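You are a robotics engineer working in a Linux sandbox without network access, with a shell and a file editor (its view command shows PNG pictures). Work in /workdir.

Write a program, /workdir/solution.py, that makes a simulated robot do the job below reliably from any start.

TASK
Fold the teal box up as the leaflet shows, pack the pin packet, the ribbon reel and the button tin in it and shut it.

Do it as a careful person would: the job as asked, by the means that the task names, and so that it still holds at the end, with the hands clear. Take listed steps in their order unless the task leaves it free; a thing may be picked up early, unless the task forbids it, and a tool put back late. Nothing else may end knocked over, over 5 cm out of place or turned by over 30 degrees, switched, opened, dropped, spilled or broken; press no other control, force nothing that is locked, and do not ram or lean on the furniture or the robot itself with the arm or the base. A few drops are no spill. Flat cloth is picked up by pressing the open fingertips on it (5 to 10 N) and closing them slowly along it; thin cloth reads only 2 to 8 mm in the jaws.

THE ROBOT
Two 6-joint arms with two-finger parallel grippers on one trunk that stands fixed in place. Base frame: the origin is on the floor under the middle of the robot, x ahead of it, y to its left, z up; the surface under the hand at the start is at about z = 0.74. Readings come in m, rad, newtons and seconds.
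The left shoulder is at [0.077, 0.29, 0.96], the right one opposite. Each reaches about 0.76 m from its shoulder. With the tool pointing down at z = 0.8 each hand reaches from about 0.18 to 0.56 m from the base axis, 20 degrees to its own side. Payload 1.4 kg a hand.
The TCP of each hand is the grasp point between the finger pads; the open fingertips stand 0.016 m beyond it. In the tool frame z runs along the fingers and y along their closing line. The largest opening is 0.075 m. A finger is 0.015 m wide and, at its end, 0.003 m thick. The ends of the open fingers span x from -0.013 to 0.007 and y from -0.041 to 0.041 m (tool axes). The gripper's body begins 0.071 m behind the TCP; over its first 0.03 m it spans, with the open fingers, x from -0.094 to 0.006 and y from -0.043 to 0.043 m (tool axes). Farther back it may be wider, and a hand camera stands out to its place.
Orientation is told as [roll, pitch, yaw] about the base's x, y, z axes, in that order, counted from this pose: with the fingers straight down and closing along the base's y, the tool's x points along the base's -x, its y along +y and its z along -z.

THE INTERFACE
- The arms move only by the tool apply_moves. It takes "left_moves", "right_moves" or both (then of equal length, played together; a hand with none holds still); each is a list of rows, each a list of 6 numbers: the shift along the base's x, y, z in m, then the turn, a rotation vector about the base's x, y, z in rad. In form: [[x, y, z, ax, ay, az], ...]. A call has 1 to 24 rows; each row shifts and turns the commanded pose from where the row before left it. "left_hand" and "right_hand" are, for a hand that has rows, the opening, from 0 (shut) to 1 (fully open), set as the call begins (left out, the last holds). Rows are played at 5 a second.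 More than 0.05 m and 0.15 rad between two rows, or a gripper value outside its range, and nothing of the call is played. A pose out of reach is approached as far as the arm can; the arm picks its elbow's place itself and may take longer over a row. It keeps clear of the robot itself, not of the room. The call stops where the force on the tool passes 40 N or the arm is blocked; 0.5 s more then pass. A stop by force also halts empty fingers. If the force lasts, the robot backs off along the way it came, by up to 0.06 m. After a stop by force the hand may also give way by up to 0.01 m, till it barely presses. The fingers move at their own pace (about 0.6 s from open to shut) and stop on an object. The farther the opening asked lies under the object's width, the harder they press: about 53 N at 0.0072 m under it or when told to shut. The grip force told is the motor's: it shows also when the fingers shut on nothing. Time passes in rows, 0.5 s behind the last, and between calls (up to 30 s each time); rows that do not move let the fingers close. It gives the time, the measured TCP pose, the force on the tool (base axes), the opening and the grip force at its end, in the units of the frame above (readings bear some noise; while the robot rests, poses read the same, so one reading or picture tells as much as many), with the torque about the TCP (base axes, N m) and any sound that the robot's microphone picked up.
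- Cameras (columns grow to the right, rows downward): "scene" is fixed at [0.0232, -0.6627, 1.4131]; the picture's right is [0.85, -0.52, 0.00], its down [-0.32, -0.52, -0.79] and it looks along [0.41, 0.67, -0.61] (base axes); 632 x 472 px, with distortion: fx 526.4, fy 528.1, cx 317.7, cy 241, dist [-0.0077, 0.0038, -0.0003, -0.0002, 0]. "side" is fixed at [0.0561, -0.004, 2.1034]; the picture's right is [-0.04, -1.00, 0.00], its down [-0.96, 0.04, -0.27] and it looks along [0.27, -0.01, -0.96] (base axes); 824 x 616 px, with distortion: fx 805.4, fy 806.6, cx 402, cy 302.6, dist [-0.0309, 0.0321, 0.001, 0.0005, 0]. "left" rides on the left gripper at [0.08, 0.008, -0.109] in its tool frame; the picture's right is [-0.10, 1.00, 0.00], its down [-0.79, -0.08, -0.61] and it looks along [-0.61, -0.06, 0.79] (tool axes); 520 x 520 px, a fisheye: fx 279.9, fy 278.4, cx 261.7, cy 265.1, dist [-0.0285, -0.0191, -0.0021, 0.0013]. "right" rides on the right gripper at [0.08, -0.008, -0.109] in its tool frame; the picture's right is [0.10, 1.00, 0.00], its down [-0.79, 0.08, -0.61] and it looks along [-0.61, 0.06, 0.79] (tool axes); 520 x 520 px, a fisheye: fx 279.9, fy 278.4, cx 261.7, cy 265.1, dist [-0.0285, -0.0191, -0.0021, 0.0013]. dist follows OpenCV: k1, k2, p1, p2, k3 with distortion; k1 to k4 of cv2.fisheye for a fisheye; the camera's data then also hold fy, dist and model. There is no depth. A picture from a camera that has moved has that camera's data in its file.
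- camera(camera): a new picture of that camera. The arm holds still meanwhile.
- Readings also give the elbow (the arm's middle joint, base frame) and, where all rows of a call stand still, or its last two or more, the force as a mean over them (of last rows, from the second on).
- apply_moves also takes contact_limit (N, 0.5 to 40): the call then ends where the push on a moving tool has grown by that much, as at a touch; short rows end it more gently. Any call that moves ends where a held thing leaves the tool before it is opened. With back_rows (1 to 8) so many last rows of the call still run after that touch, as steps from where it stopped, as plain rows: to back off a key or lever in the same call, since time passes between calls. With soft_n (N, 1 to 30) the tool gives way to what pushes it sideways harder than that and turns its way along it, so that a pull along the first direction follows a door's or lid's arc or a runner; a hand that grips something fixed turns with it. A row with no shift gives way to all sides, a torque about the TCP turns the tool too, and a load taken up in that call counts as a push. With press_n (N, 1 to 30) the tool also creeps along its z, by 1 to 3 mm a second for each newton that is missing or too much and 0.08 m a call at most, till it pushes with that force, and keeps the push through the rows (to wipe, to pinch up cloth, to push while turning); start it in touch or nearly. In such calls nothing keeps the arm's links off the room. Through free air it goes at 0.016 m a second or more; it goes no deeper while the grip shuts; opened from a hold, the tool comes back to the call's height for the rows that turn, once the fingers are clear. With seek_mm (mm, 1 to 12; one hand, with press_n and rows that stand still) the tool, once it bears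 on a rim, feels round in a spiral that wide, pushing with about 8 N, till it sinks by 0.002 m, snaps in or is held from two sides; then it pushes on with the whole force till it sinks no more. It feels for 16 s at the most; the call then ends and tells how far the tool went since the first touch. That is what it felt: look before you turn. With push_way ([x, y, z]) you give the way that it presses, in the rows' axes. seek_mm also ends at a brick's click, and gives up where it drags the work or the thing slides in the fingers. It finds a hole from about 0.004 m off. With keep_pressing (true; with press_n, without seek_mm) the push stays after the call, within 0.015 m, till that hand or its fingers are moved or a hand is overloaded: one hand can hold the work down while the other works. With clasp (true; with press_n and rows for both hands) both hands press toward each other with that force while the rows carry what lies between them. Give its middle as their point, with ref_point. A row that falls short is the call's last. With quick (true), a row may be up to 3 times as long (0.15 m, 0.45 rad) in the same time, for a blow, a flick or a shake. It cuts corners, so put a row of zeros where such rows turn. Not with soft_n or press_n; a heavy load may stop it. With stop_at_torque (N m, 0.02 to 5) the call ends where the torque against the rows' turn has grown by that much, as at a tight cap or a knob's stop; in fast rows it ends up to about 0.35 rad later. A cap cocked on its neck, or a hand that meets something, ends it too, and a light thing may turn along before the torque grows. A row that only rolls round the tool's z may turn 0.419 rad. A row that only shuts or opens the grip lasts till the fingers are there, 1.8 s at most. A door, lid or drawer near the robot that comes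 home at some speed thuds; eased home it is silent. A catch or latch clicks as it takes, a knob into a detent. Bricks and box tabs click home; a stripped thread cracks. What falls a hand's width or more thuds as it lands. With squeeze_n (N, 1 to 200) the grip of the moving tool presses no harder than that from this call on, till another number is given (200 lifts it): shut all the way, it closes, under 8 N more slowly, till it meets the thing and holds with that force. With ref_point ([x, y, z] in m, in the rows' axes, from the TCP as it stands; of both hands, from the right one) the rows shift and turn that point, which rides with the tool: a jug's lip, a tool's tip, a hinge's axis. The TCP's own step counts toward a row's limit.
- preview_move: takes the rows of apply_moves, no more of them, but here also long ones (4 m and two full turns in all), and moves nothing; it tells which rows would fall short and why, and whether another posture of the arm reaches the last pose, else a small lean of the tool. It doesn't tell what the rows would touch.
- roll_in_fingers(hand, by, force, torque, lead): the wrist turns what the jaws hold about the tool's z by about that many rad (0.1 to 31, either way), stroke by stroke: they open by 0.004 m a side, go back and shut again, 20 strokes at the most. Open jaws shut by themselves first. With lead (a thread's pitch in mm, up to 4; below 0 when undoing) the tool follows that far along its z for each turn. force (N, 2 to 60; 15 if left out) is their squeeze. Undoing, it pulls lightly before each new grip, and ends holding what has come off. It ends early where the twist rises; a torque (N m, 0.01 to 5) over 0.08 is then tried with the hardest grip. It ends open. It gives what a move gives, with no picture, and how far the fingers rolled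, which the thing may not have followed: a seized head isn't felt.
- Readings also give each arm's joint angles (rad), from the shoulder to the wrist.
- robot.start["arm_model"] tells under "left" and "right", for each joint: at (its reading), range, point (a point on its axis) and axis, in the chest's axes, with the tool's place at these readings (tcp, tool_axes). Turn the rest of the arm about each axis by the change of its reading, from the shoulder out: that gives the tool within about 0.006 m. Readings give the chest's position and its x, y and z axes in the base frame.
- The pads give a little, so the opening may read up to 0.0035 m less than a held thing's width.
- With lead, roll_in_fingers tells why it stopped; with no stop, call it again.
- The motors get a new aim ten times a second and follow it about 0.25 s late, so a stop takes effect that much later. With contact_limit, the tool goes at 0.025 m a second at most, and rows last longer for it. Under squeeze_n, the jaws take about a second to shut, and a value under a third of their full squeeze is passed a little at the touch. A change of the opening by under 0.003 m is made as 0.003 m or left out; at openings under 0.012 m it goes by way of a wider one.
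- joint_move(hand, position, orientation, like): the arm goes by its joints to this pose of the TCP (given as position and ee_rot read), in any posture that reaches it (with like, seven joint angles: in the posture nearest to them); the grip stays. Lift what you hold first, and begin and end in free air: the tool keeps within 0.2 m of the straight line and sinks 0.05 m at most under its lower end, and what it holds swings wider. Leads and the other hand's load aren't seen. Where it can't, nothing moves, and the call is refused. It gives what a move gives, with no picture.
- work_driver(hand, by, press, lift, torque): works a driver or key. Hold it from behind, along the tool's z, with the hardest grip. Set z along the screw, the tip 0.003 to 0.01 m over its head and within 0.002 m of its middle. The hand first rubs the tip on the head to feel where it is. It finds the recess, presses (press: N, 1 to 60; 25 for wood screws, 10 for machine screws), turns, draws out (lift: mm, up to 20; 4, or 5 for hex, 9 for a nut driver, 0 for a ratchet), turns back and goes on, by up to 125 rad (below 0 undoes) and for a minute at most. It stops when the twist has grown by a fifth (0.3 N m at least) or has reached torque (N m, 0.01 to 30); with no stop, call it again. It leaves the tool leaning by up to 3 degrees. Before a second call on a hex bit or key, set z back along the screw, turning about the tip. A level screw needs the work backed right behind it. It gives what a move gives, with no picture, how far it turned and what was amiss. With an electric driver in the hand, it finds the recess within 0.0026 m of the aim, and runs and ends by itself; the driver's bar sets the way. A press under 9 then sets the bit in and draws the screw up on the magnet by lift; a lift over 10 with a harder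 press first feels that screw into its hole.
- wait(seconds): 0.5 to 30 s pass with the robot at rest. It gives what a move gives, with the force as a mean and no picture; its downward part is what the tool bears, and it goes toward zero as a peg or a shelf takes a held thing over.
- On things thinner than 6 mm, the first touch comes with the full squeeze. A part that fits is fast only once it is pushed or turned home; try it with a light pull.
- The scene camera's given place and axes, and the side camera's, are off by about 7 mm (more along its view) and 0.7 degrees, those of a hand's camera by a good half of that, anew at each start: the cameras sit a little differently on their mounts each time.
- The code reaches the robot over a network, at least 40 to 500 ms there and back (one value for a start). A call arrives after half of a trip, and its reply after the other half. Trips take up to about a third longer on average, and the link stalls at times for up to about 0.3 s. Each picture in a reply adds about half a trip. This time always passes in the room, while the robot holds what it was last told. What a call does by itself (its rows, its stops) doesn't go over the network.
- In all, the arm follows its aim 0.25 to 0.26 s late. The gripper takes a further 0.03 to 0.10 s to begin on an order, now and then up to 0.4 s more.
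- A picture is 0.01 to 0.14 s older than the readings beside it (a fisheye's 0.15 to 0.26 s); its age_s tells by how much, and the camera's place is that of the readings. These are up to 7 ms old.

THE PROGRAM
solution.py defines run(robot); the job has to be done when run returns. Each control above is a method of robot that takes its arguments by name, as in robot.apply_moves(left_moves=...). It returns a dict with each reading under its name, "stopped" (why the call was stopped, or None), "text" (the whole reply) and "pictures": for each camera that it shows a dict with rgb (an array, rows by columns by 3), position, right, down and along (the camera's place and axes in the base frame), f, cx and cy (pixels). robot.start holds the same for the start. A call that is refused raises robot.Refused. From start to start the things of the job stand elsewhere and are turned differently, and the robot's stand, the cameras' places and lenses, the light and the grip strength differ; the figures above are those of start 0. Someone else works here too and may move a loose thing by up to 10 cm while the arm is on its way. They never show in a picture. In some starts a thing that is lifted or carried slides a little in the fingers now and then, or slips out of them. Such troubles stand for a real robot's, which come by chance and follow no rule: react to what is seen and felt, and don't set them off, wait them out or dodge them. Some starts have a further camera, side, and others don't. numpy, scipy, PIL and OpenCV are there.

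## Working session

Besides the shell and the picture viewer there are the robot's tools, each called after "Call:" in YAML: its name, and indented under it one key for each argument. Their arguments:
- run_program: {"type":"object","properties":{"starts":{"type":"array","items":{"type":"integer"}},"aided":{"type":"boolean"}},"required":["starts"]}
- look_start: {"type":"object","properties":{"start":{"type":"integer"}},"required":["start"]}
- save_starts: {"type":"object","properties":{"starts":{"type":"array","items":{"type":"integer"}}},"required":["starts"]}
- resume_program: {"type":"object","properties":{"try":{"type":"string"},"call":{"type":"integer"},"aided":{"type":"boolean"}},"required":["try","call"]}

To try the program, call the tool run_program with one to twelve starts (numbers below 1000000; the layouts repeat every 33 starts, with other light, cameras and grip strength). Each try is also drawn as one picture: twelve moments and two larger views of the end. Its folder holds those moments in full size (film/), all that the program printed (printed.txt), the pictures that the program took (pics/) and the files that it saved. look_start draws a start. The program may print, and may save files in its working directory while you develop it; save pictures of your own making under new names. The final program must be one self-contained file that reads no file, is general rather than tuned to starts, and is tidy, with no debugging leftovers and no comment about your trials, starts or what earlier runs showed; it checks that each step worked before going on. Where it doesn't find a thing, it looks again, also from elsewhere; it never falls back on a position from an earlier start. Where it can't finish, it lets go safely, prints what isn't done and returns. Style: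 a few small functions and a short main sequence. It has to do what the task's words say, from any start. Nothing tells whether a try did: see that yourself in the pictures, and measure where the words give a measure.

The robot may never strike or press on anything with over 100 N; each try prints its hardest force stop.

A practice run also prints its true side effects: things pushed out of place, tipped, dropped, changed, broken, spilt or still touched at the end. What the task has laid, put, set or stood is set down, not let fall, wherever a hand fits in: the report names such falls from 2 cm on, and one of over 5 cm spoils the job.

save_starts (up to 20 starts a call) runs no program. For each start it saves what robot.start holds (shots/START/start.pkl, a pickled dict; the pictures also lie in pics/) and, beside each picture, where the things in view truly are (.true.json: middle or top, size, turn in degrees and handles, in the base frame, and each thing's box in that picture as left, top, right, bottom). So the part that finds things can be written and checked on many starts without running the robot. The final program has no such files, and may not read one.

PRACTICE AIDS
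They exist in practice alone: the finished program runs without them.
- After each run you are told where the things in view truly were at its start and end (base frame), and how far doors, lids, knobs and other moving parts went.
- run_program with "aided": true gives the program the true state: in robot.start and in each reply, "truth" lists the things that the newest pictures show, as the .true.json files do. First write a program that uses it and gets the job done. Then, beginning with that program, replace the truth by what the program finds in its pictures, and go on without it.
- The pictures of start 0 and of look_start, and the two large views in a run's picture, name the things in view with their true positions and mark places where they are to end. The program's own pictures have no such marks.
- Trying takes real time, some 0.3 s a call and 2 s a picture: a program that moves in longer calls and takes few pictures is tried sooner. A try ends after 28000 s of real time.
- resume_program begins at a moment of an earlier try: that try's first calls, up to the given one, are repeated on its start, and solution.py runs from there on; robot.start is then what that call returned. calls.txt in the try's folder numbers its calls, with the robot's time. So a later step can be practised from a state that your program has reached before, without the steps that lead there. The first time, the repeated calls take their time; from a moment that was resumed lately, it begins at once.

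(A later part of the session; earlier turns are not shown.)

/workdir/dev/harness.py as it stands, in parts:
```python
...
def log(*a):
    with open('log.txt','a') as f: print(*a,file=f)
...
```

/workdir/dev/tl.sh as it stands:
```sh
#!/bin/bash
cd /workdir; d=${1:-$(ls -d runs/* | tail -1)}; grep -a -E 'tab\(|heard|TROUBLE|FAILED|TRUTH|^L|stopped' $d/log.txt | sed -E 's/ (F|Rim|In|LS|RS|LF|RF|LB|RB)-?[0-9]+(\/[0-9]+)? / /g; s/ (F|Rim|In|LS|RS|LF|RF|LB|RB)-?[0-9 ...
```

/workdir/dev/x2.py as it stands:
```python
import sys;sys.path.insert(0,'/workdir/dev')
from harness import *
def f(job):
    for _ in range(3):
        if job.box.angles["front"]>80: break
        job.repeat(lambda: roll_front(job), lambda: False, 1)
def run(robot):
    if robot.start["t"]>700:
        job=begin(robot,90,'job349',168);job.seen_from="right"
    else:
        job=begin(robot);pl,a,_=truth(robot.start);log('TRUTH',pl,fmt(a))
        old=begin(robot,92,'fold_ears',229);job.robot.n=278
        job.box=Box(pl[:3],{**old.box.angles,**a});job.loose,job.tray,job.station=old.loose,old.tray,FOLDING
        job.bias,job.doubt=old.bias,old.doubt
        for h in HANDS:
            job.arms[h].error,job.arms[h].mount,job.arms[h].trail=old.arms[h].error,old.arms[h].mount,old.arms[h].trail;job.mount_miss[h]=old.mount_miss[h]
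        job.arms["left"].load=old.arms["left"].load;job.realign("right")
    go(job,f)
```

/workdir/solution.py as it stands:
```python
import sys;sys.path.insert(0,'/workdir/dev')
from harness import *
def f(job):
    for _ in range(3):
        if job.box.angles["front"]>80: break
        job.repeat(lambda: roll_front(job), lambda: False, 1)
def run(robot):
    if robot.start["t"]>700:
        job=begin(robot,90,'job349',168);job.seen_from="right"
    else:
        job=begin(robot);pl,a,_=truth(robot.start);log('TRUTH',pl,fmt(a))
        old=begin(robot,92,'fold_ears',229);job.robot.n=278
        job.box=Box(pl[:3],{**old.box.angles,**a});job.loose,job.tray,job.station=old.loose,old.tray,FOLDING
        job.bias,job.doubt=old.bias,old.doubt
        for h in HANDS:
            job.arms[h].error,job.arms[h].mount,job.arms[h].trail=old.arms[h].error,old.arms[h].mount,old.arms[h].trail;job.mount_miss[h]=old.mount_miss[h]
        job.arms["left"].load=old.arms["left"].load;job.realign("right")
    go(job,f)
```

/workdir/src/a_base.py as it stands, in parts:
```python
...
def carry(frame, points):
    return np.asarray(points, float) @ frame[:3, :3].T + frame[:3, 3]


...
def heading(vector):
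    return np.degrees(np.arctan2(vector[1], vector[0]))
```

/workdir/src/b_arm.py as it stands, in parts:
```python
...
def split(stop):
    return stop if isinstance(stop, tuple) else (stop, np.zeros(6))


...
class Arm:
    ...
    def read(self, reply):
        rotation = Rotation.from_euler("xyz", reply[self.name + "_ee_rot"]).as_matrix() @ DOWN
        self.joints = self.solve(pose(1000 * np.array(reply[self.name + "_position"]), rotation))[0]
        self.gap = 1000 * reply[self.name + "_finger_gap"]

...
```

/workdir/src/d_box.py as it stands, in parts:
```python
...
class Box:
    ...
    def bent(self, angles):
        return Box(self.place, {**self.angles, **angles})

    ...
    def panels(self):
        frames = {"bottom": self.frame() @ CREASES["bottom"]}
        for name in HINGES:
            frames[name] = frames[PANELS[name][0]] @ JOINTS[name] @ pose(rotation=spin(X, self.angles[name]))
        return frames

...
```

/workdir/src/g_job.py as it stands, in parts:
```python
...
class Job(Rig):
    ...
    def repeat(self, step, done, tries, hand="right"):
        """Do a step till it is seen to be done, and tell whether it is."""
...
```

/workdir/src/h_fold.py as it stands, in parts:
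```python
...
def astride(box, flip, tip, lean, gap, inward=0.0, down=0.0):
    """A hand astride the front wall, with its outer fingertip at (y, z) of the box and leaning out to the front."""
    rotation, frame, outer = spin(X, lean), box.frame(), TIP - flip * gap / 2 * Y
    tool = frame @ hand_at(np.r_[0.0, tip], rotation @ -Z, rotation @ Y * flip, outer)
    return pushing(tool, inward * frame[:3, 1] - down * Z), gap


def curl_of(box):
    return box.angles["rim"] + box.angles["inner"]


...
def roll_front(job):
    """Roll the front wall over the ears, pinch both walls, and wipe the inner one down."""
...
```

```bash
cd /workdir; d=$(ls -d runs/* | tail -1); sed -E 's/\. +/ /g; s/\.\]/]/g; s/\[ +/[/g; s/; the commanded.*//' $d/log.txt | cut -c1-190 | head -60
```

```text
TRUTH [394 -347 -16 742 0] F41 Rim34 In52 LS82 LF87 RS83 RF91
L281 t590 r s0.84 [387 -349 -17] d[-6.8 -1.7 -1.4] F42 Rim34 In52 LS83 LF87 LB91 RS84 RF92 RB86 
  m282 roll_front r tip[-2 -84 56] off[-2 -2 -1] g74 f[0 -0 0] [394 -347 -16] F41 Rim34 In52 LS82 LF87 RS83 RF91
  m284 roll_front r tip[-1 -81 27] off[-1 1 -0] g74 f[0 -0 1] [394 -347 -16] F41 Rim34 In52 LS82 LF87 RS83 RF91
  m285 insist r tip[1 -63 25] off[1 1 -1] g75 f[1 -2 2] [394 -347 -16] F56 Rim34 In52 LS82 LF87 RS83 RF91
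  m286 insist r tip[0 -54 28] off[0 0 -3] g75 f[0 -1 1] [394 -347 -16] F70 Rim34 In52 LS82 LF87 RS83 RF91
  m287 insist r tip[-0 -43 30] off[-0 1 -3] g75 f[1 -3 -1] [394 -347 -16] F84 Rim34 In52 LS82 LF88 LB91 RS83 RF91
  m288 insist r tip[-0 -38 31] off[-0 1 -2] g75 f[-0 -4 -1] [394 -347 -16] F90 Rim34 In52 LS82 LF94 LB91 RS83 RF92
  m289 insist r tip[-2 -51 62] off[-2 -2 -1] g75 f[-2 -2 1] [394 -347 -16] F86 Rim34 In52 LS82 LF93 RS83 RF92
  m290 insist r tip[-1 -55 59] off[-1 -1 -0] g63 f[-1 -2 0] [394 -347 -16] F90 Rim34 In52 LS82 LF93 RS83 RF92
  m291 insist r tip[-1 -58 55] off[-1 0 1] g52 f[1 -5 1] [394 -346 -16] F91 Rim34 In52 LS82 LF95 RS83 RF97
  m292 insist r tip[-0 -59 44] off[-0 0 -0] g37 f[1 -4 0] [394 -346 -16] F91 Rim39 In59 LS82 LF95 RS83 RF97
  m293 insist r tip[1 -60 40] off[1 -1 -1] g34 f[2 -3 2] [394 -346 -16] F91 Rim40 In67 LS82 LF95 RS83 RF96
  m294 insist r tip[1 -61 37] off[1 -1 2] g31 f[2 -3 5] [394 -346 -16] F91 Rim39 In78 LS82 LF94 RS83 RF95 tab(91.0 38.6 77.8 y-33.76 z30.00)
  m295 insist r tip[0 -62 34] off[0 -1 5] g27 f[-0 -3 8] [394 -346 -16] F91 Rim38 In86 LS83 LF93 RS83 RF94 tab(90.9 37.8 86.4 y-36.88 z25.18)
  m296 insist r tip[0 -65 31] off[0 1 9] g22 f[0 -2 14] [394 -346 -16] F91 Rim38 In100 LS84 LF92 RS84 RF92 tab(90.7 37.8 99.9 y-43.62 z17.83)
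  m297 roll_front r tip[0 -70 31] off[0 4 12] g13 f[1 -4 16] [394 -346 -16] F90 Rim46 In114 LS86 LF90 RS86 RF90 tab(89.7 45.8 114.0 y-57.13 z9.24)
  m298 wipe_home r tip[1 -72 33] off[1 1 3] g10 f[-1 -0 -0] [394 -346 -16] F90 Rim50 In120 LS87 LF90 RS87 RF90 tab(90.3 49.8 120.1 y-63.98 z6.77)
  m299 wipe_home r tip[1 -73 32] off[1 1 0] g10 f[-1 -1 4] [394 -346 -16] F90 Rim51 In121 LS87 LF90 RS87 RF90 tab(90.5 50.9 121.0 y-65.35 z6.40)
  m300 wipe_home r tip[0 -74 21] off[0 -0 -9] g9 f[0 -1 9] [394 -346 -16] F91 Rim58 In120 LS87 LF90 RS87 RF90 tab(90.6 58.5 120.0 y-69.73 z5.29)
  m301 wipe_home r tip[-1 -74 10] off[-1 -0 -8] g9 f[-0 -0 8] [394 -346 -16] F91 Rim60 In119 LS88 LF90 RS88 RF90 tab(90.6 60.1 119.2 y-70.23 z5.13)
  m302 wipe_home r tip[-1 -74 4] off[-1 -0 -4] g9 f[1 -1 8] [394 -346 -16] F91 Rim61 In119 LS88 LF90 RS88 RF90 tab(90.6 60.6 118.8 y-70.28 z5.08)
  m303 wipe_home r tip[-1 -73 4] off[-1 0 -4] g9 f[-1 0 7] [394 -346 -16] F91 Rim61 In119 LS88 LF90 RS88 RF90 tab(90.6 60.7 118.8 y-70.35 z5.07)
  m304 wipe_home r tip[-1 -73 2] off[-1 0 -6] g9 f[1 -0 9] [394 -346 -16] F91 Rim61 In119 LS88 LF90 RS88 RF90 tab(90.6 60.7 118.7 y-70.27 z5.07)
  m305 wipe_home r tip[-1 -73 1] off[-1 0 -7] g9 f[2 -0 18] [394 -346 -16] F91 Rim61 In119 LS88 LF90 RS88 RF90 tab(90.6 60.7 118.7 y-70.27 z5.07)
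  m306 wipe_home r tip[-1 -73 3] off[-1 1 -5] g9 f[0 1 4] [394 -346 -16] F91 Rim61 In119 LS88 LF90 RS88 RF90 tab(90.6 60.7 118.7 y-70.27 z5.07)
  m307 roll_front r tip[-2 -65 15] off[-2 8 -5] g30 f[-0 0 1] [394 -346 -16] F87 Rim47 In100 LS87 LF89 RS87 RF89 tab(87.0 46.9 100.1 y-49.17 z14.75)
  m308 roll_front r tip[-2 -63 19] off[-2 3 -3] g75 f[-1 -1 -1] [394 -346 -16] F57 Rim34 In70 LS82 LF88 RS84 RF88
  m309 roll_front r tip[0 -61 94] off[0 4 -1] g75 f[-1 -0 -1] [394 -346 -16] F52 Rim34 In70 LS82 LF88 RS84 RF88
L310 t635 r s0.90 [388 -349 -18] d[-6.4 -3.5 -1.7] F52 Rim49 In56 LS83 LF87 LB91 RS83 RF92 RB87 | In56/70 Rim49/34
  m311 roll_front r tip[0 -72 53] off[0 3 -0] g75 f[-0 -0 1] [394 -346 -16] F52 Rim34 In70 LS82 LF88 RS84 RF88
  m313 roll_front r tip[-1 -75 24] off[-1 0 0] g75 f[-0 1 1] [394 -346 -16] F52 Rim34 In70 LS82 LF88 RS84 RF88
  m314 insist r tip[-1 -59 25] off[-1 1 -3] g75 f[1 -2 0] [394 -346 -16] F63 Rim34 In70 LS82 LF88 RS84 RF88
  m315 insist r tip[-1 -50 28] off[-1 1 -3] g75 f[0 -3 -1] [394 -346 -16] F75 Rim34 In70 LS82 LF88 LB91 RS84 RF88
  m316 insist r tip[-1 -41 30] off[-1 2 -3] g75 f[0 -3 -0] [394 -346 -16] F87 Rim34 In70 LS82 LF89 LB91 RS84 RF89
  m317 insist r tip[-1 -39 32] off[-1 -0 -1] g75 f[0 -3 -0] [394 -346 -16] F89 Rim34 In70 LS82 LF91 LB91 RS84 RF90
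  m318 insist r tip[-2 -49 64] off[-2 -0 2] g75 f[-2 -2 1] [394 -346 -16] F89 Rim34 In70 LS82 LF91 RS84 RF91
  m319 insist r tip[-2 -54 60] off[-2 0 1] g64 f[-2 -2 -0] [394 -346 -16] F90 Rim34 In70 LS82 LF93 RS83 RF92
  m320 insist r tip[-2 -57 56] off[-2 1 2] g52 f[1 -5 -1] [394 -346 -16] F91 Rim34 In70 LS82 LF96 RS83 RF98
  m321 insist r tip[1 -59 38] off[1 -0 -1] g34 f[2 -3 0] [394 -346 -16] F91 Rim32 In78 LS82 LF93 RS83 RF93 tab(90.9 31.9 77.8 y-32.42 z35.09)
  m322 insist r tip[1 -61 34] off[1 -1 -0] g32 f[-1 -2 4] [394 -346 -16] F91 Rim37 In80 LS82 LF94 RS83 RF94 tab(90.9 37.3 79.9 y-34.20 z29.64)
  m323 insist r tip[1 -63 32] off[1 -1 4] g27 f[-0 -3 7] [394 -346 -16] F91 Rim36 In90 LS83 LF93 RS83 RF93 tab(90.8 35.6 90.3 y-37.87 z24.38)
  m324 insist r tip[1 -64 30] off[1 0 7] g22 f[1 -3 11] [394 -346 -16] F91 Rim37 In101 LS84 LF92 RS84 RF92 tab(90.7 36.6 101.2 y-43.79 z17.87)
  m325 roll_front r tip[0 -70 30] off[0 3 11] g13 f[2 -3 14] [394 -346 -16] F90 Rim45 In115 LS86 LF90 RS86 RF90 tab(89.5 44.8 114.9 y-57.17 z9.42)
  m326 wipe_home r tip[0 -72 32] off[0 1 3] g10 f[-1 -1 -0] [394 -346 -16] F90 Rim48 In121 LS87 LF90 RS87 RF90 tab(90.4 48.1 120.9 y-63.44 z7.02)
  m327 wipe_home r tip[1 -73 31] off[1 0 0] g10 f[-1 -0 4] [394 -346 -16] F90 Rim49 In121 LS87 LF90 RS87 RF90 tab(90.5 48.9 121.3 y-64.25 z6.77)
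  m328 wipe_home r tip[0 -73 22] off[0 0 -7] g10 f[-0 -1 10] [394 -346 -16] F91 Rim57 In120 LS87 LF90 RS87 RF90 tab(90.6 56.9 120.4 y-68.94 z5.48)
  m329 wipe_home r tip[-0 -73 11] off[-0 0 -9] g9 f[1 -1 8] [394 -346 -16] F91 Rim60 In119 LS88 LF90 RS88 RF90 tab(90.6 59.6 119.4 y-70.04 z5.18)
  m330 wipe_home r tip[-1 -73 3] off[-1 0 -7] g9 f[0 0 7] [394 -346 -16] F91 Rim60 In119 LS88 LF90 RS88 RF90 tab(90.6 60.2 119.2 y-70.30 z5.12)
  m331 wipe_home r tip[-1 -73 3] off[-1 0 -5] g9 f[-0 0 7] [394 -346 -16] F91 Rim60 In119 LS88 LF90 RS88 RF90 tab(90.6 60.5 118.9 y-70.28 z5.09)
  m332 wipe_home r tip[-1 -74 0] off[-1 -0 -8] g9 f[2 1 10] [394 -346 -16] F91 Rim60 In119 LS88 LF90 RS88 RF90 tab(90.6 60.5 118.9 y-70.28 z5.09)
  m333 wipe_home r tip[-1 -73 -1] off[-1 0 -9] g9 f[1 1 16] [394 -346 -16] F91 Rim60 In119 LS88 LF90 RS88 RF90 tab(90.6 60.5 118.9 y-70.28 z5.09)
  m334 wipe_home r tip[-1 -73 1] off[-1 0 -7] g9 f[1 -0 4] [394 -346 -16] F91 Rim61 In119 LS88 LF90 RS88 RF90 tab(90.6 60.6 118.8 y-70.28 z5.08)
  m335 roll_front r tip[-2 -65 18] off[-2 8 -2] g30 f[0 1 0] [394 -346 -16] F87 Rim47 In100 Fl2 LS87 LF89 RS87 RF89 tab(87.0 46.7 99.9 y-48.95 z14.95)
  m336 roll_front r tip[-1 -63 20] off[-1 3 -2] g75 f[0 -0 -2] [394 -346 -16] F57 Rim34 In72 LS82 LF88 RS84 RF88
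  m337 roll_front r tip[1 -61 95] off[1 4 -0] g74 f[-0 0 -0] [394 -346 -16] F53 Rim34 In72 LS82 LF88 RS84 RF88
L338 t681 r s0.89 [388 -350 -18] d[-6.1 -3.7 -1.7] F52 Rim50 In56 LS83 LF88 LB91 RS83 RF92 RB88 | In56/72 Rim50/34
  m339 roll_front r tip[-0 -71 54] off[-0 4 1] g74 f[-0 0 1] [394 -346 -16] F53 Rim34 In72 LS82 LF88 RS84 RF88
  m341 roll_front r tip[-1 -75 24] off[-1 -0 0] g74 f[-1 -1 0] [394 -346 -16] F53 Rim34 In72 LS82 LF88 RS84 RF88
  m342 insist r tip[-1 -58 25] off[-1 1 -3] g75 f[2 -1 -2] [394 -346 -16] F65 Rim34 In72 LS82 LF88 RS84 RF88
```

```bash
cd /workdir; cat dev/fs.py; python3 dev/fs.py 087 090 092 | cut -c1-230
```

```text
"front wall summary: fs.py RUN..."
import sys,re,glob
for run in sys.argv[1:]:
  for d in sorted(glob.glob(f'/workdir/runs/{run}_start*')):
    out=[];on=False;last=None;prev=None
    for l in open(d+'/log.txt',errors='ignore'):
        if l.startswith('mark fold_ears'): on=True
        if l.startswith('mark fold_front'): break
        if not on: continue
        m=re.match(r'\s+m(\d+) (\w+) r .*?\] g(\d+) f\[.*?\] (\[.*?\]|-)(.*)',l)
        if m:
            a=dict(re.findall(r' (F|Rim|In)(-?\d+)',m[5]));t=f"{a.get('F',0)}/{a.get('Rim',0)}/{a.get('In',0)}"
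            if m[2] in('lift_edge','erect_rim','lift_front','roll_front','press_home'): last=m[2]
            if m[2]=='erect_rim': peak=t
            prev=t
        if l.startswith('L') and last:
            out.append(last[0]+last.split('_')[1][0]+(f'({peak})' if last=='erect_rim' else '')+prev);last=None
        if 'TROUBLE' in l: out.append('!'+l.split()[-1])
        if 'click' in l: out.append('*')
    print(d.split('start')[1],*out)
133 le0/0/17 le0/0/28 !edge er(0/83/49)0/46/37 lf18/47/34 lf38/47/34 rf90/77/102 * ph89/87/92
137 le0/2/13 le0/3/22 le0/4/28 er(0/83/45)0/47/34 lf15/50/32 lf28/50/32 lf42/50/32 * rf89/80/99
139 le0/0/16 le0/0/26 le0/0/31 le0/0/35 er(0/84/48)0/47/38 lf17/48/34 lf25/48/34 lf37/48/34 rf52/48/61 rf90/78/101 * ph89/85/94
140 le0/0/16 le0/0/28 le0/2/33 !edge er(0/86/52)0/46/38 lf16/47/33 lf25/47/33 lf39/47/33 * rf89/80/99
141 le0/3/12 le0/3/18 le0/4/22 le0/6/24 !edge er(0/87/42)0/49/33 lf16/49/31 lf35/49/31 * rf89/80/98
142 le0/0/14 le0/0/25 le0/2/29 !edge er(0/77/54)0/43/38 lf17/47/33 lf38/47/33 rf90/76/103 * ph89/86/93
143 le0/0/14 le0/2/26 !edge !edge lf3/61/36 lf20/61/33 lf27/62/33 !something rf51/58/33 rf52/62/47 rf89/73/99 ph52/57/57 ph52/58/57 ph52/56/57 !catch * rf89/84/96
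145 le0/0/15 le0/0/24 le0/3/31 er(0/72/56)0/40/37 lf17/46/37 lf31/46/37 lf39/46/37 rf52/47/61 rf90/77/101 * ph89/84/95
146 le0/0/15 le0/0/25 le0/2/31 !edge er(0/86/55)0/52/39 lf18/52/33 lf29/52/33 lf38/52/33 rf52/52/61 * rf89/81/98
147 le0/2/14 le0/3/24 le0/4/30 !edge er(0/88/48)0/49/37 !one lf18/49/34 lf31/49/34 lf42/49/34 rf52/49/61 rf53/48/63 rf90/78/101 * ph89/84/95
151 le0/0/16 le0/0/27 le0/0/35 er(0/78/52)0/43/38 lf16/48/32 lf26/48/32 lf40/48/32 rf52/48/62 rf90/78/100 * ph89/84/95
157 le0/0/17 le0/0/26 le0/3/32 er(0/72/55)0/40/37 lf14/48/31 lf24/48/31 lf40/48/31 * rf89/81/98
150 le0/0/15 le0/0/26 le0/3/30 er(0/71/55)0/39/35 lf12/50/28 lf22/50/28 lf36/50/28 * rf89/80/98
154 le0/0/16 le0/2/27 le0/2/36 er(0/82/52)0/49/39 lf18/50/34 lf30/50/34 lf40/50/34 * rf89/82/97
168 le0/0/15 le0/2/25 !edge er(0/88/52)0/49/39 lf16/49/35 lf25/49/35 lf39/49/35 rf52/49/61 rf52/49/64 rf53/49/64 rf90/78/101 * ph89/86/93
169 le0/3/14 le0/3/25 le0/4/28 er(0/87/45)0/49/34 lf17/49/32 lf40/50/32 * rf89/80/99
171 le0/0/16 le0/0/25 le0/3/30 le0/3/34 er(0/81/54)0/44/38 lf16/47/31 lf23/47/31 lf42/48/31 !something rf52/48/44 rf53/48/61 rf90/78/101 * ph89/85/94
182 le0/3/14 le0/4/25 le0/6/30 er(0/91/46)0/55/34 lf21/55/34 lf43/56/34 rf52/56/48 * rf89/82/97
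185 le0/0/16 le0/0/29 !edge er(0/87/50)0/53/38 lf20/53/30 lf41/53/30 * rf89/82/97
188 le0/0/16 le0/0/26 le0/2/30 !edge er(0/58/62)0/33/40 lf12/50/31 lf23/50/31 lf34/50/31 * rf89/81/98
189 le0/0/13 le0/2/25 !edge er(0/88/48)0/50/37 lf17/50/33 lf37/50/33 rf89/80/99 * ph89/88/92
191 le0/0/15 le0/2/26 le0/2/32 !edge er(0/86/49)0/53/38 lf20/53/31 lf41/53/31 * rf89/82/97
227 le0/0/12 le0/2/22 le0/4/26 le0/4/32 er(0/85/45)0/47/36 lf11/38/30 lf8/45/34 !reach lf8/48/35 !fingers !fingers !fingers !fingers !fingers !fingers !reach !fingers !fingers !fingers lf21/48/35 lf31/48/35 rf89/70/105 ph52/48/61 
229 le0/4/11 le0/5/19 !edge !should !edge lf3/54/31 lf12/54/31 lf21/54/31 lf40/54/30 * rf89/82/97
237 le0/0/17 le0/0/25 le0/0/33 !edge er(0/94/50)0/62/40 lf18/55/33 lf15/48/31 lf9/50/33 lf9/62/39 lf14/62/40 lf8/62/40 lf8/62/40 !one lf8/62/40 lf23/62/37 !in lf42/62/37 rf52/60/54 * rf89/83/96
238 le0/0/16 le0/0/28 le0/0/32 er(0/79/51)0/44/38 lf17/49/34 lf40/49/34 rf52/49/62 rf90/76/102 * ph89/83/96
239 le0/0/16 le0/2/27 !edge er(0/67/61)0/36/36 lf13/49/29 lf24/50/29 lf42/49/29 rf90/78/101 * ph89/89/90
240 le0/2/11 le0/3/19 le0/5/23 !edge er(0/76/50)0/42/34 lf12/49/32 lf22/49/32 lf40/49/32 !one rf52/49/34 * rf89/80/99
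241 le0/2/13 le0/2/23 le0/4/29 !edge !edge er(0/83/45)0/50/38 lf19/50/38 lf34/50/37 lf41/50/37 * rf89/82/98
242 le0/0/10 le0/0/21 le0/0/27 !edge er(0/58/68)0/31/40 lf10/47/31 lf18/47/32 lf26/47/32 lf39/47/32 rf90/78/101 * ph89/83/96
```

```bash
cd /workdir; awk 'NR>=175 && NR<=279 {printf "%s:%s%s ", $1, substr($4,1,1), ($4=="wait"? sprintf("(%.1f)",$2-p):""); p=$2; if ($4=="camera") printf "\n"}' runs/091_start229/calls.txt; echo; ls runs/091_start229/pics | grep png | sed -n 20,50p | tr '\n' ' '; cat dev/pg.py; grep -a -n -A14 'erect_rim' runs/092_start242/log.txt | sed -E 's/\. +/ /g; s/\.\]/]/g; s/\[ +/[/g; s/ (LS|RS|LF|RF|LB|RB)-?[0-9]+(\/[0-9]+)?//g' | cut -c1-150 | head -24
```

```text
175:a 176:a 177:a 178:w(12.5) 179:a 180:a 181:a 182:a 183:c 
184:a 185:a 186:a 187:a 188:c 
189:a 190:a 191:a 192:a 193:a 194:a 195:a 196:a 197:a 198:c 
199:a 200:a 201:a 202:a 203:a 204:a 205:a 206:a 207:a 208:c 
209:a 210:a 211:a 212:a 213:a 214:a 215:a 216:a 217:a 218:a 219:a 220:a 221:c 
222:a 223:a 224:a 225:a 226:a 227:a 228:a 229:a 230:a 231:a 232:a 233:a 234:a 235:a 236:c 
237:a 238:a 239:a 240:a 241:a 242:a 243:a 244:c 
245:a 246:a 247:a 248:c 
249:a 250:a 251:a 252:a 253:a 254:w(2.6) 255:a 256:a 257:c 
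258:a 259:a 260:a 261:a 262:a 263:w(2.6) 264:a 265:a 266:c 
267:a 268:a 269:a 270:a 271:a 272:w(2.6) 273:a 274:a 275:c 
276:a 277:a 278:c 
279:a 
147_right.png 150_right.png 163_right.png 165_right.png 177_right.png 179_right.png 190_right.png 193_right.png 204_right.png 206_right.png 218_right.png 223_right.png 233_right.png 244_right.png 258_right.png 274_right.png 283_left.png 287_right.png 297_right.png 306_right.png 316_right.png 319_right.png 342_right.png 364_right.png 388_right.png 415_right.png 425_left.png 429_right.png 456_right.png 484_right.png 507_right.png import sys,glob
from PIL import Image,ImageDraw
run,s=sys.argv[1:3];d=glob.glob(f'/workdir/runs/{run}_start{s}')[0]
ns=sys.argv[3:];W=4;S=380
o=Image.new('RGB',(W*S,((len(ns)+W-1)//W)*int(S*0.72)))
for k,n in enumerate(ns):
    i=Image.open(glob.glob(f'{d}/pics/{n}_*.png')[0]).convert('RGB').crop((0,0,520,375)).resize((S,int(S*0.72)));ImageDraw.Draw(i).text((4,4),n,fill=(255,255,0))
    o.paste(i,((k%W)*S,(k//W)*int(S*0.72)))
o.save('/workdir/view/o.png')
196:  m250 erect_rim r tip[-19 -108 4] off[-3 1 -1] g37 f[0 -6 25] [402 -350 -18] Rim15 In78
197:  m251 erect_rim r tip[-18 -110 5] off[-2 -3 -1] g24 f[-1 -5 21] [403 -348 -18] Rim44 In58
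198:  m252 erect_rim r tip[-19 -108 6] off[-3 -5 -2] g24 f[-0 -5 26] [403 -348 -18] Rim50 In60
199:  m253 erect_rim r tip[-22 -105 8] off[-6 -7 -2] g19 f[-5 -9 22] [403 -348 -18] Rim58 In68
200-  m255 stroke r tip[-22 -136 13] off[-6 -1 4] g75 f[-1 -0 2] [404 -347 -18] Rim31 In40
201-  m256 stroke r tip[-16 -131 65] off[0 0 1] g75 f[0 1 -0] [404 -347 -18] Rim31 In40
202-L257 t551 r s0.83 [382 -354 -20] d[-22.3  -7.1  -1.6] Rim32 In40 
203-  m258 stroke r tip[-13 -108 13] off[3 0 0] g75 f[1 -1 -0] [404 -347 -18] Rim31 In40
204-  m259 stroke r tip[-18 -107 0] off[-2 1 -0] g75 f[1 -1 5] [404 -347 -18] Rim31 In40
205-  m260 close_in r tip[-18 -108 -2] off[-2 1 -3] g75 f[1 -1 16] [404 -347 -18] Rim31 In40
206-  m261 close_in r tip[-18 -98 -3] off[-2 3 -4] g54 f[0 -2 18] [404 -348 -18] Rim41 In47
207-  m262 lift_front r tip[-19 -89 8] off[-3 -3 -5] g45 f[-1 -8 24] [404 -347 -18] F33 Rim73 In40
208-  m264 stroke r tip[-15 -113 6] off[1 -3 0] g75 f[-2 1 0] [404 -347 -18] F10 Rim47 In31
209-  m265 stroke r tip[-15 -111 61] off[1 -1 0] g75 f[-0 1 -2] [404 -347 -18] F10 Rim47 In31
210-L266 t573 r s0.84 [382 -354 -20] d[-21.9  -6.6  -1.5] F22 Rim7 In60 | In60/31 Rim7/47 F22/10
211-  m267 stroke r tip[-15 -95 15] off[1 -1 2] g75 f[1 -0 -1] [404 -347 -18] F10 Rim47 In32
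212-  m268 stroke r tip[-17 -95 0] off[-1 -1 -0] g75 f[-0 -1 4] [404 -347 -18] F10 Rim47 In32
213-  m269 close_in r tip[-17 -95 -1] off[-1 -1 -3] g75 f[1 -2 14] [404 -347 -18] F10 Rim47 In32
```

```bash
cd /workdir; sed -E 's/\. +/ /g; s/\.\]/]/g; s/\[ +/[/g; s/; the commanded.*//; s/ \[3[0-9][0-9] -3[0-9][0-9] -[0-9]+\]//' runs/094_start168/log.txt | grep -a -E 'insist|m366' | cut -c1-150 | tail -10
cat > dev/rs.py <<'EOF'
"state before each roll, and at its last fold: rs.py RUN..."
import sys,re,glob
for run in sys.argv[1:]:
  for d in sorted(glob.glob(f'/workdir/runs/{run}_start*')):
    seq=[];n=0
    for l in open(d+'/log.txt',errors='ignore'):
        if l.startswith('mark fold_front'): break
        m=re.match(r'\s+m(\d+) (roll_front|insist|wipe_home) r tip\[(.*?)\] off\[(.*?)\] g(\d+) f\[(.*?)\] (\[.*?\]|-)(.*)',l)
        if m:
            a=dict(re.findall(r' (F|Rim|In|LS|RS)(-?\d+)',m[8]));seq.append((m[2],a,m[6].split()[2]))
        if l.startswith('L') and seq:
            idx=[i for i,s in enumerate(seq) if s[0]=='insist']
            if idx and idx[-1]+1<len(seq) and n==0:
                n+=1;g=lambda s:'/'.join(s[1].get(k,'?') for k in('Rim','In'))+' S'+'/'.join(s[1].get(k,'?') for k in('LS','RS'))
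                print(d.split('start')[1],g(seq[idx[0]]),'|',*[g(seq[i])+f' f{seq[i][2]} |' for i in (idx[-3],idx[-1],idx[-1]+1)],'OK' if int(seq[-1][1]['F'])>80 else 'no')
            seq=[]
EOF
python3 dev/rs.py 087 090 092
```

```text
  m355 insist r tip[1 -38 35] off[1 1 1] g75 f[1 -4 1] F91 Rim48 In35 LS88 LF90 LB91 RS85 RF93
  m356 insist r tip[-1 -51 58] off[-1 -2 -5] g75 f[-1 -3 2] F91 Rim48 In35 LS88 LF90 RS85 RF93
  m357 insist r tip[-1 -57 53] off[-1 -2 -6] g62 f[-1 -4 0] F91 Rim48 In35 LS88 LF93 RS85 RF94
  m358 insist r tip[-1 -60 51] off[-1 -2 -3] g50 f[2 -7 1] F91 Rim48 In35 LS88 LF96 RS85 RF94
  m359 insist r tip[-0 -59 45] off[-0 0 0] g37 f[1 -5 1] F91 Rim54 In40 LS87 LF96 RS85 RF95
  m360 insist r tip[1 -59 38] off[1 -1 -2] g33 f[1 -3 -0] F91 Rim63 In51 LS87 LF96 RS86 RF95
  m361 insist r tip[1 -61 32] off[1 -1 -3] g31 f[2 -4 0] F91 Rim66 In58 LS87 LF95 RS86 RF94
  m362 insist r tip[0 -62 29] off[0 -1 1] g27 f[0 -5 6] F91 Rim72 In60 LS88 LF93 RS87 RF94
  m365 insist r tip[0 -65 27] off[0 -0 4] g21 f[1 -5 8] F91 Rim82 In66 LS88 LF93 RS88 RF93
  m366 roll_front r tip[0 -72 27] off[0 2 8] g8 f[0 -4 16] F90 Rim69 In111 LS89 LF90 RS89 RF90 tab(90.0 68.8 111.2 y-70.35 z4.27)
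133 47/34 S85/84 | 60/57 S85/85 f5. | 83/69 S89/89 f8. | 69/111 S89/89 f13. | OK
137 50/32 S83/84 | 51/58 S84/84 f8. | 89/68 S89/89 f6. | 70/110 S88/88 f12. | OK
139 48/34 S87/84 | 68/55 S87/86 f1. | 80/68 S88/88 f7. | 69/111 S88/88 f14. | no
140 47/33 S86/85 | 68/54 S87/87 f1. | 83/67 S88/88 f6. | 68/112 S89/88 f12. | OK
141 49/31 S87/82 | 69/46 S87/86 f3. | 92/61 S89/89 f7. | 69/111 S89/88 f8. | OK
142 47/33 S81/84 | 46/61 S83/84 f9. | 80/76 S88/88 f7. | 70/110 S88/88 f11. | OK
143 58/33 S88/83 | 75/45 S87/87 f2. | 91/55 S89/89 f4. | 78/88 S89/88 f14. | no
145 46/37 S88/87 | 68/53 S88/87 f2. | 82/67 S89/88 f7. | 69/111 S89/89 f13. | no
146 52/33 S87/84 | 72/54 S88/87 f2. | 88/67 S89/89 f5. | 72/100 S88/88 f9. | no
147 49/34 S86/82 | 73/53 S88/87 f0. | 85/64 S89/89 f8. | 69/105 S89/89 f15. | no
151 48/32 S88/83 | 67/56 S87/86 f2. | 83/69 S89/89 f6. | 69/111 S89/88 f15. | no
157 48/31 S87/83 | 63/49 S87/85 f3. | 86/67 S89/89 f7. | 70/102 S89/89 f9. | OK
150 50/28 S87/80 | 70/50 S87/87 f2. | 87/66 S89/89 f5. | 71/109 S88/88 f11. | OK
154 50/34 S89/84 | 70/53 S89/86 f2. | 90/66 S89/89 f6. | 71/109 S89/88 f11. | OK
168 49/35 S88/85 | 73/56 S88/87 f0. | 84/67 S89/89 f6. | 69/111 S89/89 f14. | no
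169 50/32 S86/83 | 66/48 S86/86 f3. | 89/62 S89/89 f5. | 70/111 S88/88 f9. | OK
171 48/44 S84/83 | 53/61 S84/84 f3. | 77/76 S88/88 f6. | 68/112 S88/88 f11. | no
182 56/34 S86/87 | 77/44 S88/88 f2. | 95/57 S90/90 f7. | 79/86 S88/89 f15. | no
185 53/30 S87/83 | 68/49 S87/86 f3. | 92/62 S90/90 f7. | 72/109 S88/88 f9. | OK
188 50/31 S89/85 | 73/56 S89/87 f-1. | 86/67 S89/89 f5. | 71/109 S89/88 f13. | OK
189 50/33 S82/83 | 58/56 S85/85 f2. | 87/67 S89/89 f4. | 70/110 S88/88 f10. | OK
191 53/31 S88/84 | 74/49 S88/87 f2. | 92/63 S89/89 f6. | 70/110 S88/88 f12. | OK
227 48/35 S84/83 | 58/55 S85/85 f3. | 78/66 S88/88 f8. | 69/111 S88/88 f10. | OK
229 54/30 S83/80 | 61/48 S85/85 f2. | 97/61 S90/90 f4. | 72/108 S88/88 f6. | OK
237 62/37 S86/83 | 74/49 S87/87 f2. | 93/57 S90/90 f6. | 73/97 S88/88 f12. | no
238 49/34 S84/84 | 57/59 S85/85 f2. | 80/71 S88/88 f7. | 68/112 S88/88 f14. | no
239 49/29 S82/82 | 46/60 S83/83 f7. | 57/94 S86/86 f11. | 70/111 S88/88 f12. | OK
240 49/34 S86/81 | 68/48 S87/86 f3. | 88/60 S89/89 f7. | 69/105 S88/88 f11. | OK
241 50/37 S89/86 | 74/52 S89/87 f0. | 88/61 S89/89 f8. | 69/111 S89/89 f13. | OK
242 47/32 S85/81 | 62/55 S86/85 f2. | 84/71 S88/88 f5. | 69/111 S88/88 f11. | OK
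```

```bash
cd /workdir; cat > dev/ss.py <<'EOF'
"side strokes: ss.py RUN..."
import sys,re,glob
for run in sys.argv[1:]:
  for d in sorted(glob.glob(f'/workdir/runs/{run}_start*')):
    out=[];pk=None;a={}
    for l in open(d+'/log.txt',errors='ignore'):
        m=re.match(r'\s+m(\d+) (\w+) r .*?\] g(\d+) f\[.*?\] (\[.*?\]|-)(.*)',l)
        if m:
            a.update({k:int(v) for k,v in re.findall(r' (LS|RS)(-?\d+)',m[5])})
            if m[2]=='press_over' and pk is None: pk=max(a,key=a.get);pv=a[pk]
        if l.startswith('L') and pk:
            e=re.search(pk+r'(\d+)',l);out.append(f'{pk[0]}({pv}){a[pk]}e{e[1] if e else "?"}');pk=None
        if l.startswith('mark fold_sides'): out.append(f'| {a.get("LS")}/{a.get("RS")}')
        if l.startswith('mark fold_ears'): out.append(f'| {a.get("LS")}/{a.get("RS")}');break
    print(d.split('start')[1],*out)
EOF
python3 dev/ss.py 087 090 092
```

```text
133 L(141)85e86 R(138)84e87 | 85/84 | 85/84
137 L(139)83e84 R(138)84e86 | 83/84 | 83/84
139 L(141)87e88 R(139)84e87 | 87/84 | 88/84
140 R(140)85e87 L(141)87e88 | 87/85 | 88/86
141 R(136)81e83 L(142)88e89 | 88/81 | 88/82
142 L(138)83e83 R(138)84e85 | 83/84 | 83/84
143 L(142)88e89 R(137)83e85 | 88/83 | 88/83
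145 R(141)86e88 L(141)88e89 | 88/86 | 88/87
146 L(141)87e89 R(139)84e86 | 87/84 | 88/85
147 L(141)87e88 R(138)82e85 | 87/82 | 87/83
151 R(138)82e84 L(142)87e89 | 87/82 | 88/83
157 L(142)87e88 R(139)83e85 | 87/83 | 88/83
150 R(134)80e82 L(141)87e88 | 87/80 | 88/80
154 L(142)89e90 R(139)84e87 | 89/84 | 89/84
168 R(140)85e86 L(141)88e89 | 88/85 | 88/85
169 R(139)82e85 L(140)86e87 | 86/82 | 87/83
171 L(138)83e84 R(139)83e86 | 83/83 | 84/83
182 R(143)87e89 L(142)86e88 | 86/87 | 87/88
185 L(142)87e88 R(139)83e85 | 86/83 | 87/83
188 L(142)90e90 R(139)84e86 | 89/84 | 89/85
189 L(136)82e83 R(138)83e85 | 82/83 | 82/84
191 R(139)84e86 L(142)88e89 | 88/84 | 89/85
227 L(138)84e85 R(138)84e86 | 84/84 | 84/84
229 L(139)83e85 R(135)80e82 | 83/80 | 84/81
237 L(142)88e89 R(139)84e85 | 88/84 | 89/84
238 L(139)84e86 R(139)84e86 | 84/84 | 84/84
239 R(136)82e84 L(137)82e83 | 82/82 | 82/82
240 R(135)81e83 L(141)86e86 | 86/80 | 86/81
241 L(142)89e89 R(139)85e86 | 89/85 | 89/86
242 L(141)86e87 R(135)80e82 | 86/80 | 87/81
```

```bash
cd /workdir/dev; python3 - <<'EOF'
s=open('x2.py').read()
j=s.index('def f(job)')
s=s[:j]+'''ROWS=[None]
def rolling_way(box, flip):
    def point(name, local, **angles):
        return carry(Box(np.zeros(3), box.angles).bent(angles).panels()[name], local)[1:] - (0, TABLE)
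    def push(front, force, off=0.0):
        y, z = min(point("inner", (0, 0, -2), front=front), point("front", (0, 43, -CARD / 2), front=front), key=lambda p: p[0])
        return astride(box, flip, (y - off, np.clip(z - 11, 12, 36)), 0, OPEN, force, min(force, 2.5))
    def fold(curl, height, inward, down, d):
        rim = np.interp(curl, [first, 180], [box.angles["rim"], 80])
        tip = np.array([-75.5, height])
        span = point("inner", (0, d, -CARD / 2), front=92, rim=rim, inner=curl - rim) - tip
        return astride(box, flip, tip, heading(span), np.linalg.norm(span), inward, down)
    front, first = box.angles["front"], min(curl_of(box), 140)
    way = [push(front, 0, off=8)]
    way += [push(front + share * (92 - front), 1.5 + 1.5 * share) for share in (0.3, 0.6, 0.85, 1)]
    way += [astride(box, flip, (-75.5, 36), lean, gap, 4, 2.5) for lean, gap in ((45, OPEN), (48, 62), (46, 50))]
    return way + [fold(max(first,row[0]),*row[1:]) for row in ROWS[0]]
lib.rolling_way=rolling_way
VARS=[[(0,36,2.5,2.5,20),(0,36,2.5,2.5,11),(100,36,1.5,10,11),(115,34,1.5,15,12),(130,29,2,12,19),(150,23,2.5,6,28)],
      [(0,36,2.5,2.5,20),(0,36,2.5,2.5,6),(100,36,1.5,12,6),(110,35,1.5,20,7),(120,33,1.5,18,12),(130,29,2,12,19),(150,23,2.5,6,28)]]
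def f(job):
    for ROWS[0] in VARS:
        if job.box.angles["front"]>80: break
        job.repeat(lambda: roll_front(job), lambda: False, 1)
'''+s[s.index('def run(robot)'):]
open('x3.py','w').write(s)
EOF
cp x3.py ../solution.py; cat > tl.sh <<'EOF'
#!/bin/bash
cd /workdir; d=${1:-$(ls -d runs/* | tail -1)}; grep -a -v -E ' g7[45] | g6[0-9] ' $d/log.txt | sed -E 's/ (LB|RB|Fl)-?[0-9]+(\/[0-9]+)?//g; s/\. +/ /g; s/\.\]/]/g; s/\[ +/[/g; s/; the commanded.*//; s/ \[3[0-9][0-9] -3[0-9][0-9] -[0-9]+\]//; s/tab\([-0-9. ]*y/(y/; s/ r tip/ /; s/ off/ /' | cut -c1-130
EOF
```

```text
(no output)
```

Call:
resume_program:
  try: "091_start229"
  call: 278
  aided: true

```text
start 229: the program ran to its end; ended at 695 s after 67 calls; force stops 0; side effects: notions flap is still touched; picture: runs/096_start229/film.png
truly, at the start (base frame, m): teal box middle [0.437, -0.122, 0.741], turned -164.0 degrees; pin packet middle [0.421, 0.139, 0.756], turned 124.0 degrees; teal box inside top [0.438, -0.124, 0.743], turned -164.0 degrees; ribbon reel middle [0.483, 0.182, 0.756], turned -59.0 degrees; button tin middle [0.552, 0.214, 0.756], turned 113.0 degrees; goods tray middle [0.485, 0.178, 0.745], turned 121.0 degrees; teal box inner wall middle [0.397, 0.02, 0.741], turned to 0.0 degrees (shut 90.0, open 0.0); teal box right front ear middle [0.311, -0.054, 0.741], turned to -0.0 degrees (shut 90.0, open 0.0); teal box wall top middle [0.404, -0.004, 0.741], turned to -0.0 degrees (shut 90.0, open 0.0); teal box right side middle [0.338, -0.15, 0.741], turned to 0.0 degrees (shut 90.0, open 0.0); teal box front wall middle [0.411, -0.028, 0.741], turned to -0.0 degrees (shut 90.0, open 0.0); teal box left front ear middle [0.509, 0.002, 0.741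], turned to -0.0 degrees (shut 90.0, open 0.0); teal box right back ear middle [0.365, -0.244, 0.741], turned to 0.0 degrees (shut 90.0, open 0.0); yellow t-shirt middle [0.541, 0.407, 0.772], its own corners (two of the hem, then the upper outer ends) [[0.537, 0.486, 0.741], [0.545, 0.414, 0.741], [0.443, 0.358, 0.741], [0.618, 0.462, 0.741]], the middle of its top edge [0.518, 0.323, 0.745], 20% lying open; teal box back wall middle [0.464, -0.217, 0.741], turned to -0.0 degrees (shut 90.0, open 0.0); teal box left side middle [0.537, -0.094, 0.741], turned to 0.0 degrees (shut 90.0, open 0.0)
truly, at the end (base frame, m): teal box middle [0.395, -0.346, 0.742], turned -16.0 degrees; pin packet middle [0.421, 0.139, 0.756], turned 124.0 degrees; teal box inside top [0.395, -0.344, 0.743], turned -16.0 degrees; ribbon reel middle [0.483, 0.182, 0.756], turned -59.0 degrees; button tin middle [0.552, 0.214, 0.756], turned 113.0 degrees; teal box lid flap middle [0.473, -0.077, 0.741], turned to -0.0 degrees (shut 90.0, open 0.0); teal box inner wall middle [0.372, -0.426, 0.79], turned to 71.6 degrees (shut 90.0, open 0.0); teal box wall top middle [0.366, -0.445, 0.779], turned to 33.8 degrees (shut 90.0, open 0.0); teal box front wall middle [0.37, -0.432, 0.759], turned to 52.5 degrees (shut 90.0, open 0.0); teal box lid middle [0.448, -0.162, 0.742], turned to -0.2 degrees (shut 90.0, open 0.0); teal box left front ear middle [0.319, -0.401, 0.766], turned to 88.2 degrees (shut 90.0, open 0.0); teal box right front ear middle [0.429, -0.433, 0.766], turned to 88.4 degrees (shut 90.0, open 0.0); teal box right lid wing middle [0.538, -0.185, 0.742], turned to 0.1 degrees (shut 90.0, open 0.0); teal box left side middle [0.314, -0.322, 0.763], turned to 82.3 degrees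 (shut 90.0, open 0.0); teal box right side middle [0.476, -0.369, 0.763], turned to 83.5 degrees (shut 90.0, open 0.0); teal box left lid wing middle [0.359, -0.133, 0.742], turned to 0.1 degrees (shut 90.0, open 0.0)
truly, parts that move: teal box inner wall turns from 90 (shut) to 0 (open) degrees: 0 at the start, 0 to 121.5 on the way, 71.6 at the end; teal box right front ear turns from 90 (shut) to 0 (open) degrees: -0 at the start, -0 to 104.5 on the way, 88.4 at the end; teal box wall top turns from 90 (shut) to 0 (open) degrees: -0 at the start, -0 to 60.6 on the way, 33.8 at the end; teal box right side turns from 90 (shut) to 0 (open) degrees: 0 at the start, 0 to 87.8 on the way, 83.5 at the end; teal box front wall turns from 90 (shut) to 0 (open) degrees: -0 at the start, -0 to 91.8 on the way, 52.5 at the end; teal box left front ear turns from 90 (shut) to 0 (open) degrees: -0 at the start, -0 to 101.2 on the way, 88.2 at the end; teal box right back ear turns from 90 (shut) to 0 (open) degrees: 0 at the start, 0 to 0 on the way, 0 at the end; teal box back wall turns from 90 (shut) to 0 (open) degrees: -0 at the start, -0 to -0 on the way, -0 at the end
t695 F51 Rim49 In58 LS83 LF88 LB91 RS83 RF92 RB88
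```

```bash
/workdir/dev/tl.sh
```

```text
TRUTH [394 -347 -16 742 0] F41 Rim34 In52 LS82 LF87 RS83 RF91
L281 t590 r s0.84 d[-6.2 -2.2 -1.5] F42 Rim34 In52 LS83 LF88 RS83 RF92 
  m290 insist [-1 -57 57] [-1 1 3] g52 f[1 -6 0] F92 Rim34 In52 LS81 LF98 RS83 RF100
  m291 insist [-1 -63 43] [-1 -0 -1] g28 f[1 -5 1] F92 Rim38 In60 LS81 LF101 RS83 RF104
[292] stopped in row 4 (right hand): the held thing left the tool
  m294 play [-0 -69 46] [-0 -1 2] g20 f[-3 -3 1] F91 Rim35 In56 LS82 LF96 RS83 RF98
  m294 insist [-0 -69 46] [-0 -1 2] g20 f[-3 -3 1] F91 Rim35 In56 LS82 LF96 RS83 RF98
  m295 insist [1 -69 41] [1 -1 -1] g20 f[1 -5 9] F91 Rim42 In63 LS82 LF96 RS83 RF98
  m296 insist [1 -69 37] [1 -2 -2] g20 f[1 -4 12] F91 Rim43 In80 LS83 LF94 RS83 RF94 (y-35.71 z25.82)
  m297 insist [2 -66 30] [2 -1 -3] g22 f[2 -3 9] F91 Rim49 In92 LS85 LF93 RS85 RF93 (y-44.46 z15.46)
  m300 play [3 -64 19] [3 1 -4] g22 f[1 -4 1] F91 Rim56 In101 LS87 LF92 RS87 RF92 (y-54.08 z8.91)
  m300 insist [3 -64 19] [3 1 -4] g22 f[1 -4 1] F91 Rim56 In101 LS87 LF92 RS87 RF92 (y-54.08 z8.91)
  m301 roll_front [2 -71 17] [2 3 -2] g8 f[1 -3 11] F91 Rim60 In119 LS88 LF90 RS88 RF90 (y-70.30 z5.12)
  m302 wipe_home [2 -74 17] [2 -0 0] g8 f[1 0 8] F91 Rim60 In119 LS88 LF90 RS88 RF90 (y-70.31 z5.13)
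  m303 wipe_home [2 -74 16] [2 -0 0] g8 f[1 1 20] F91 Rim60 In119 LS88 LF90 RS88 RF90 (y-70.38 z5.13)
  m304 wipe_home [2 -74 16] [2 -0 2] g8 f[1 -0 19] F91 Rim60 In119 LS88 LF90 RS88 RF90 (y-70.31 z5.14)
  m305 wipe_home [2 -74 16] [2 -0 2] g8 f[1 -0 17] F91 Rim60 In119 LS88 LF90 RS88 RF90 (y-70.31 z5.14)
  m306 wipe_home [2 -73 17] [2 0 3] g8 f[2 1 9] F91 Rim60 In119 LS88 LF90 RS88 RF90 (y-70.31 z5.14)
  m307 wipe_home [2 -73 18] [2 0 2] g8 f[-1 0 4] F91 Rim60 In119 LS88 LF90 RS88 RF90 (y-70.31 z5.14)
  m308 wipe_home [2 -73 17] [2 0 1] g8 f[-1 0 7] F91 Rim60 In120 LS88 LF90 RS88 RF90 (y-70.32 z5.15)
  m309 wipe_home [2 -73 15] [2 0 0] g8 f[-1 -0 19] F91 Rim60 In120 LS88 LF90 RS88 RF90 (y-70.32 z5.15)
  m310 wipe_home [2 -73 18] [2 0 3] g8 f[-1 -0 4] F91 Rim60 In120 LS88 LF90 RS88 RF90 (y-70.32 z5.15)
  m311 roll_front [2 -68 20] [2 5 0] g30 f[-0 -0 0] F88 Rim50 In101 LS87 LF89 RS87 RF89 (y-51.44 z12.44)
L314 t642 r s0.88 d[-6.5 -3.5 -1.6] F52 Rim50 In56 LS83 LF88 RS83 RF92 | In56/71 Rim50/34
  m324 insist [1 -57 55] [1 2 1] g52 f[1 -6 0] F90 Rim34 In71 LS82 LF93 RS83 RF92
  m325 insist [3 -62 39] [3 1 -1] g26 f[1 -3 0] F91 Rim38 In89 LS83 LF93 RS83 RF93 (y-37.99 z23.82)
  m326 insist [1 -73 38] [1 -4 -4] g19 f[-1 -2 0] F88 Rim37 In104 Lid-3 LS84 LF89 RS84 RF89 (y-46.36 z17.40)
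  m327 insist [1 -75 33] [1 -5 -10] g18 f[-1 0 5] F88 Rim37 In105 Lid-3 LS85 LF89 RS85 RF89 (y-46.65 z17.17)
  m328 insist [2 -74 31] [2 -5 -10] g18 f[2 -2 12] F88 Rim41 In103 Lid-3 LS85 LF89 RS85 RF89 (y-47.32 z16.16)
  m329 insist [1 -71 20] [1 -4 -18] g20 f[1 0 4] F89 Rim50 In106 LS86 LF89 RS86 RF89 (y-54.52 z10.20)
  m330 insist [-0 -67 23] [-0 -2 -9] g21 f[2 -1 -1] F89 Rim49 In106 LS86 LF89 RS86 RF89 (y-53.98 z10.59)
  m331 insist [0 -66 23] [0 -1 0] g21 f[1 -2 0] F89 Rim50 In108 LS86 LF90 RS86 RF90 (y-55.47 z9.72)
  m332 roll_front [0 -72 15] [0 1 -4] g8 f[1 -1 6] F91 Rim58 In122 LS88 LF90 RS88 RF90 (y-70.29 z5.36)
  m333 wipe_home [-0 -75 15] [-0 -1 0] g9 f[0 2 4] F91 Rim59 In120 LS88 LF90 RS88 RF90 (y-70.28 z5.22)
  m334 wipe_home [-0 -75 13] [-0 -1 0] g9 f[0 0 17] F91 Rim60 In119 LS88 LF90 RS88 RF90 (y-70.29 z5.11)
  m335 wipe_home [-0 -75 10] [-0 -1 -1] g9 f[1 1 15] F91 Rim61 In119 LS88 LF90 RS88 RF90 (y-70.28 z5.08)
  m336 wipe_home [-1 -75 1] [-1 -1 -8] g9 f[-0 0 9] F91 Rim60 In119 LS88 LF90 RS88 RF90 (y-70.29 z5.10)
  m337 wipe_home [-1 -75 1] [-1 -1 -7] g9 f[0 1 10] F91 Rim60 In119 LS88 LF90 RS88 RF90 (y-70.28 z5.09)
  m338 wipe_home [-1 -75 1] [-1 -1 -7] g9 f[-0 1 8] F91 Rim60 In119 LS88 LF90 RS88 RF90 (y-70.28 z5.09)
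  m339 wipe_home [-1 -75 0] [-1 -1 -8] g9 f[1 1 12] F91 Rim61 In119 LS88 LF90 RS88 RF90 (y-70.28 z5.08)
  m340 wipe_home [-1 -74 -0] [-1 -1 -8] g9 f[1 1 16] F91 Rim61 In119 LS88 LF90 RS88 RF90 (y-70.28 z5.08)
  m341 wipe_home [-1 -74 2] [-1 -1 -6] g9 f[-0 -0 4] F91 Rim61 In119 LS88 LF90 RS88 RF90 (y-70.28 z5.08)
  m342 roll_front [-3 -66 17] [-3 7 -3] g30 f[-0 1 -1] F87 Rim47 In101 LS87 LF89 RS87 RF89 (y-49.71 z14.21)
L345 t695 r s0.89 d[-6.6 -3.1 -1.6] F51 Rim49 In58 LS83 LF88 RS83 RF92 | In58/72 Rim49/34
mark f: call 345 t695
```

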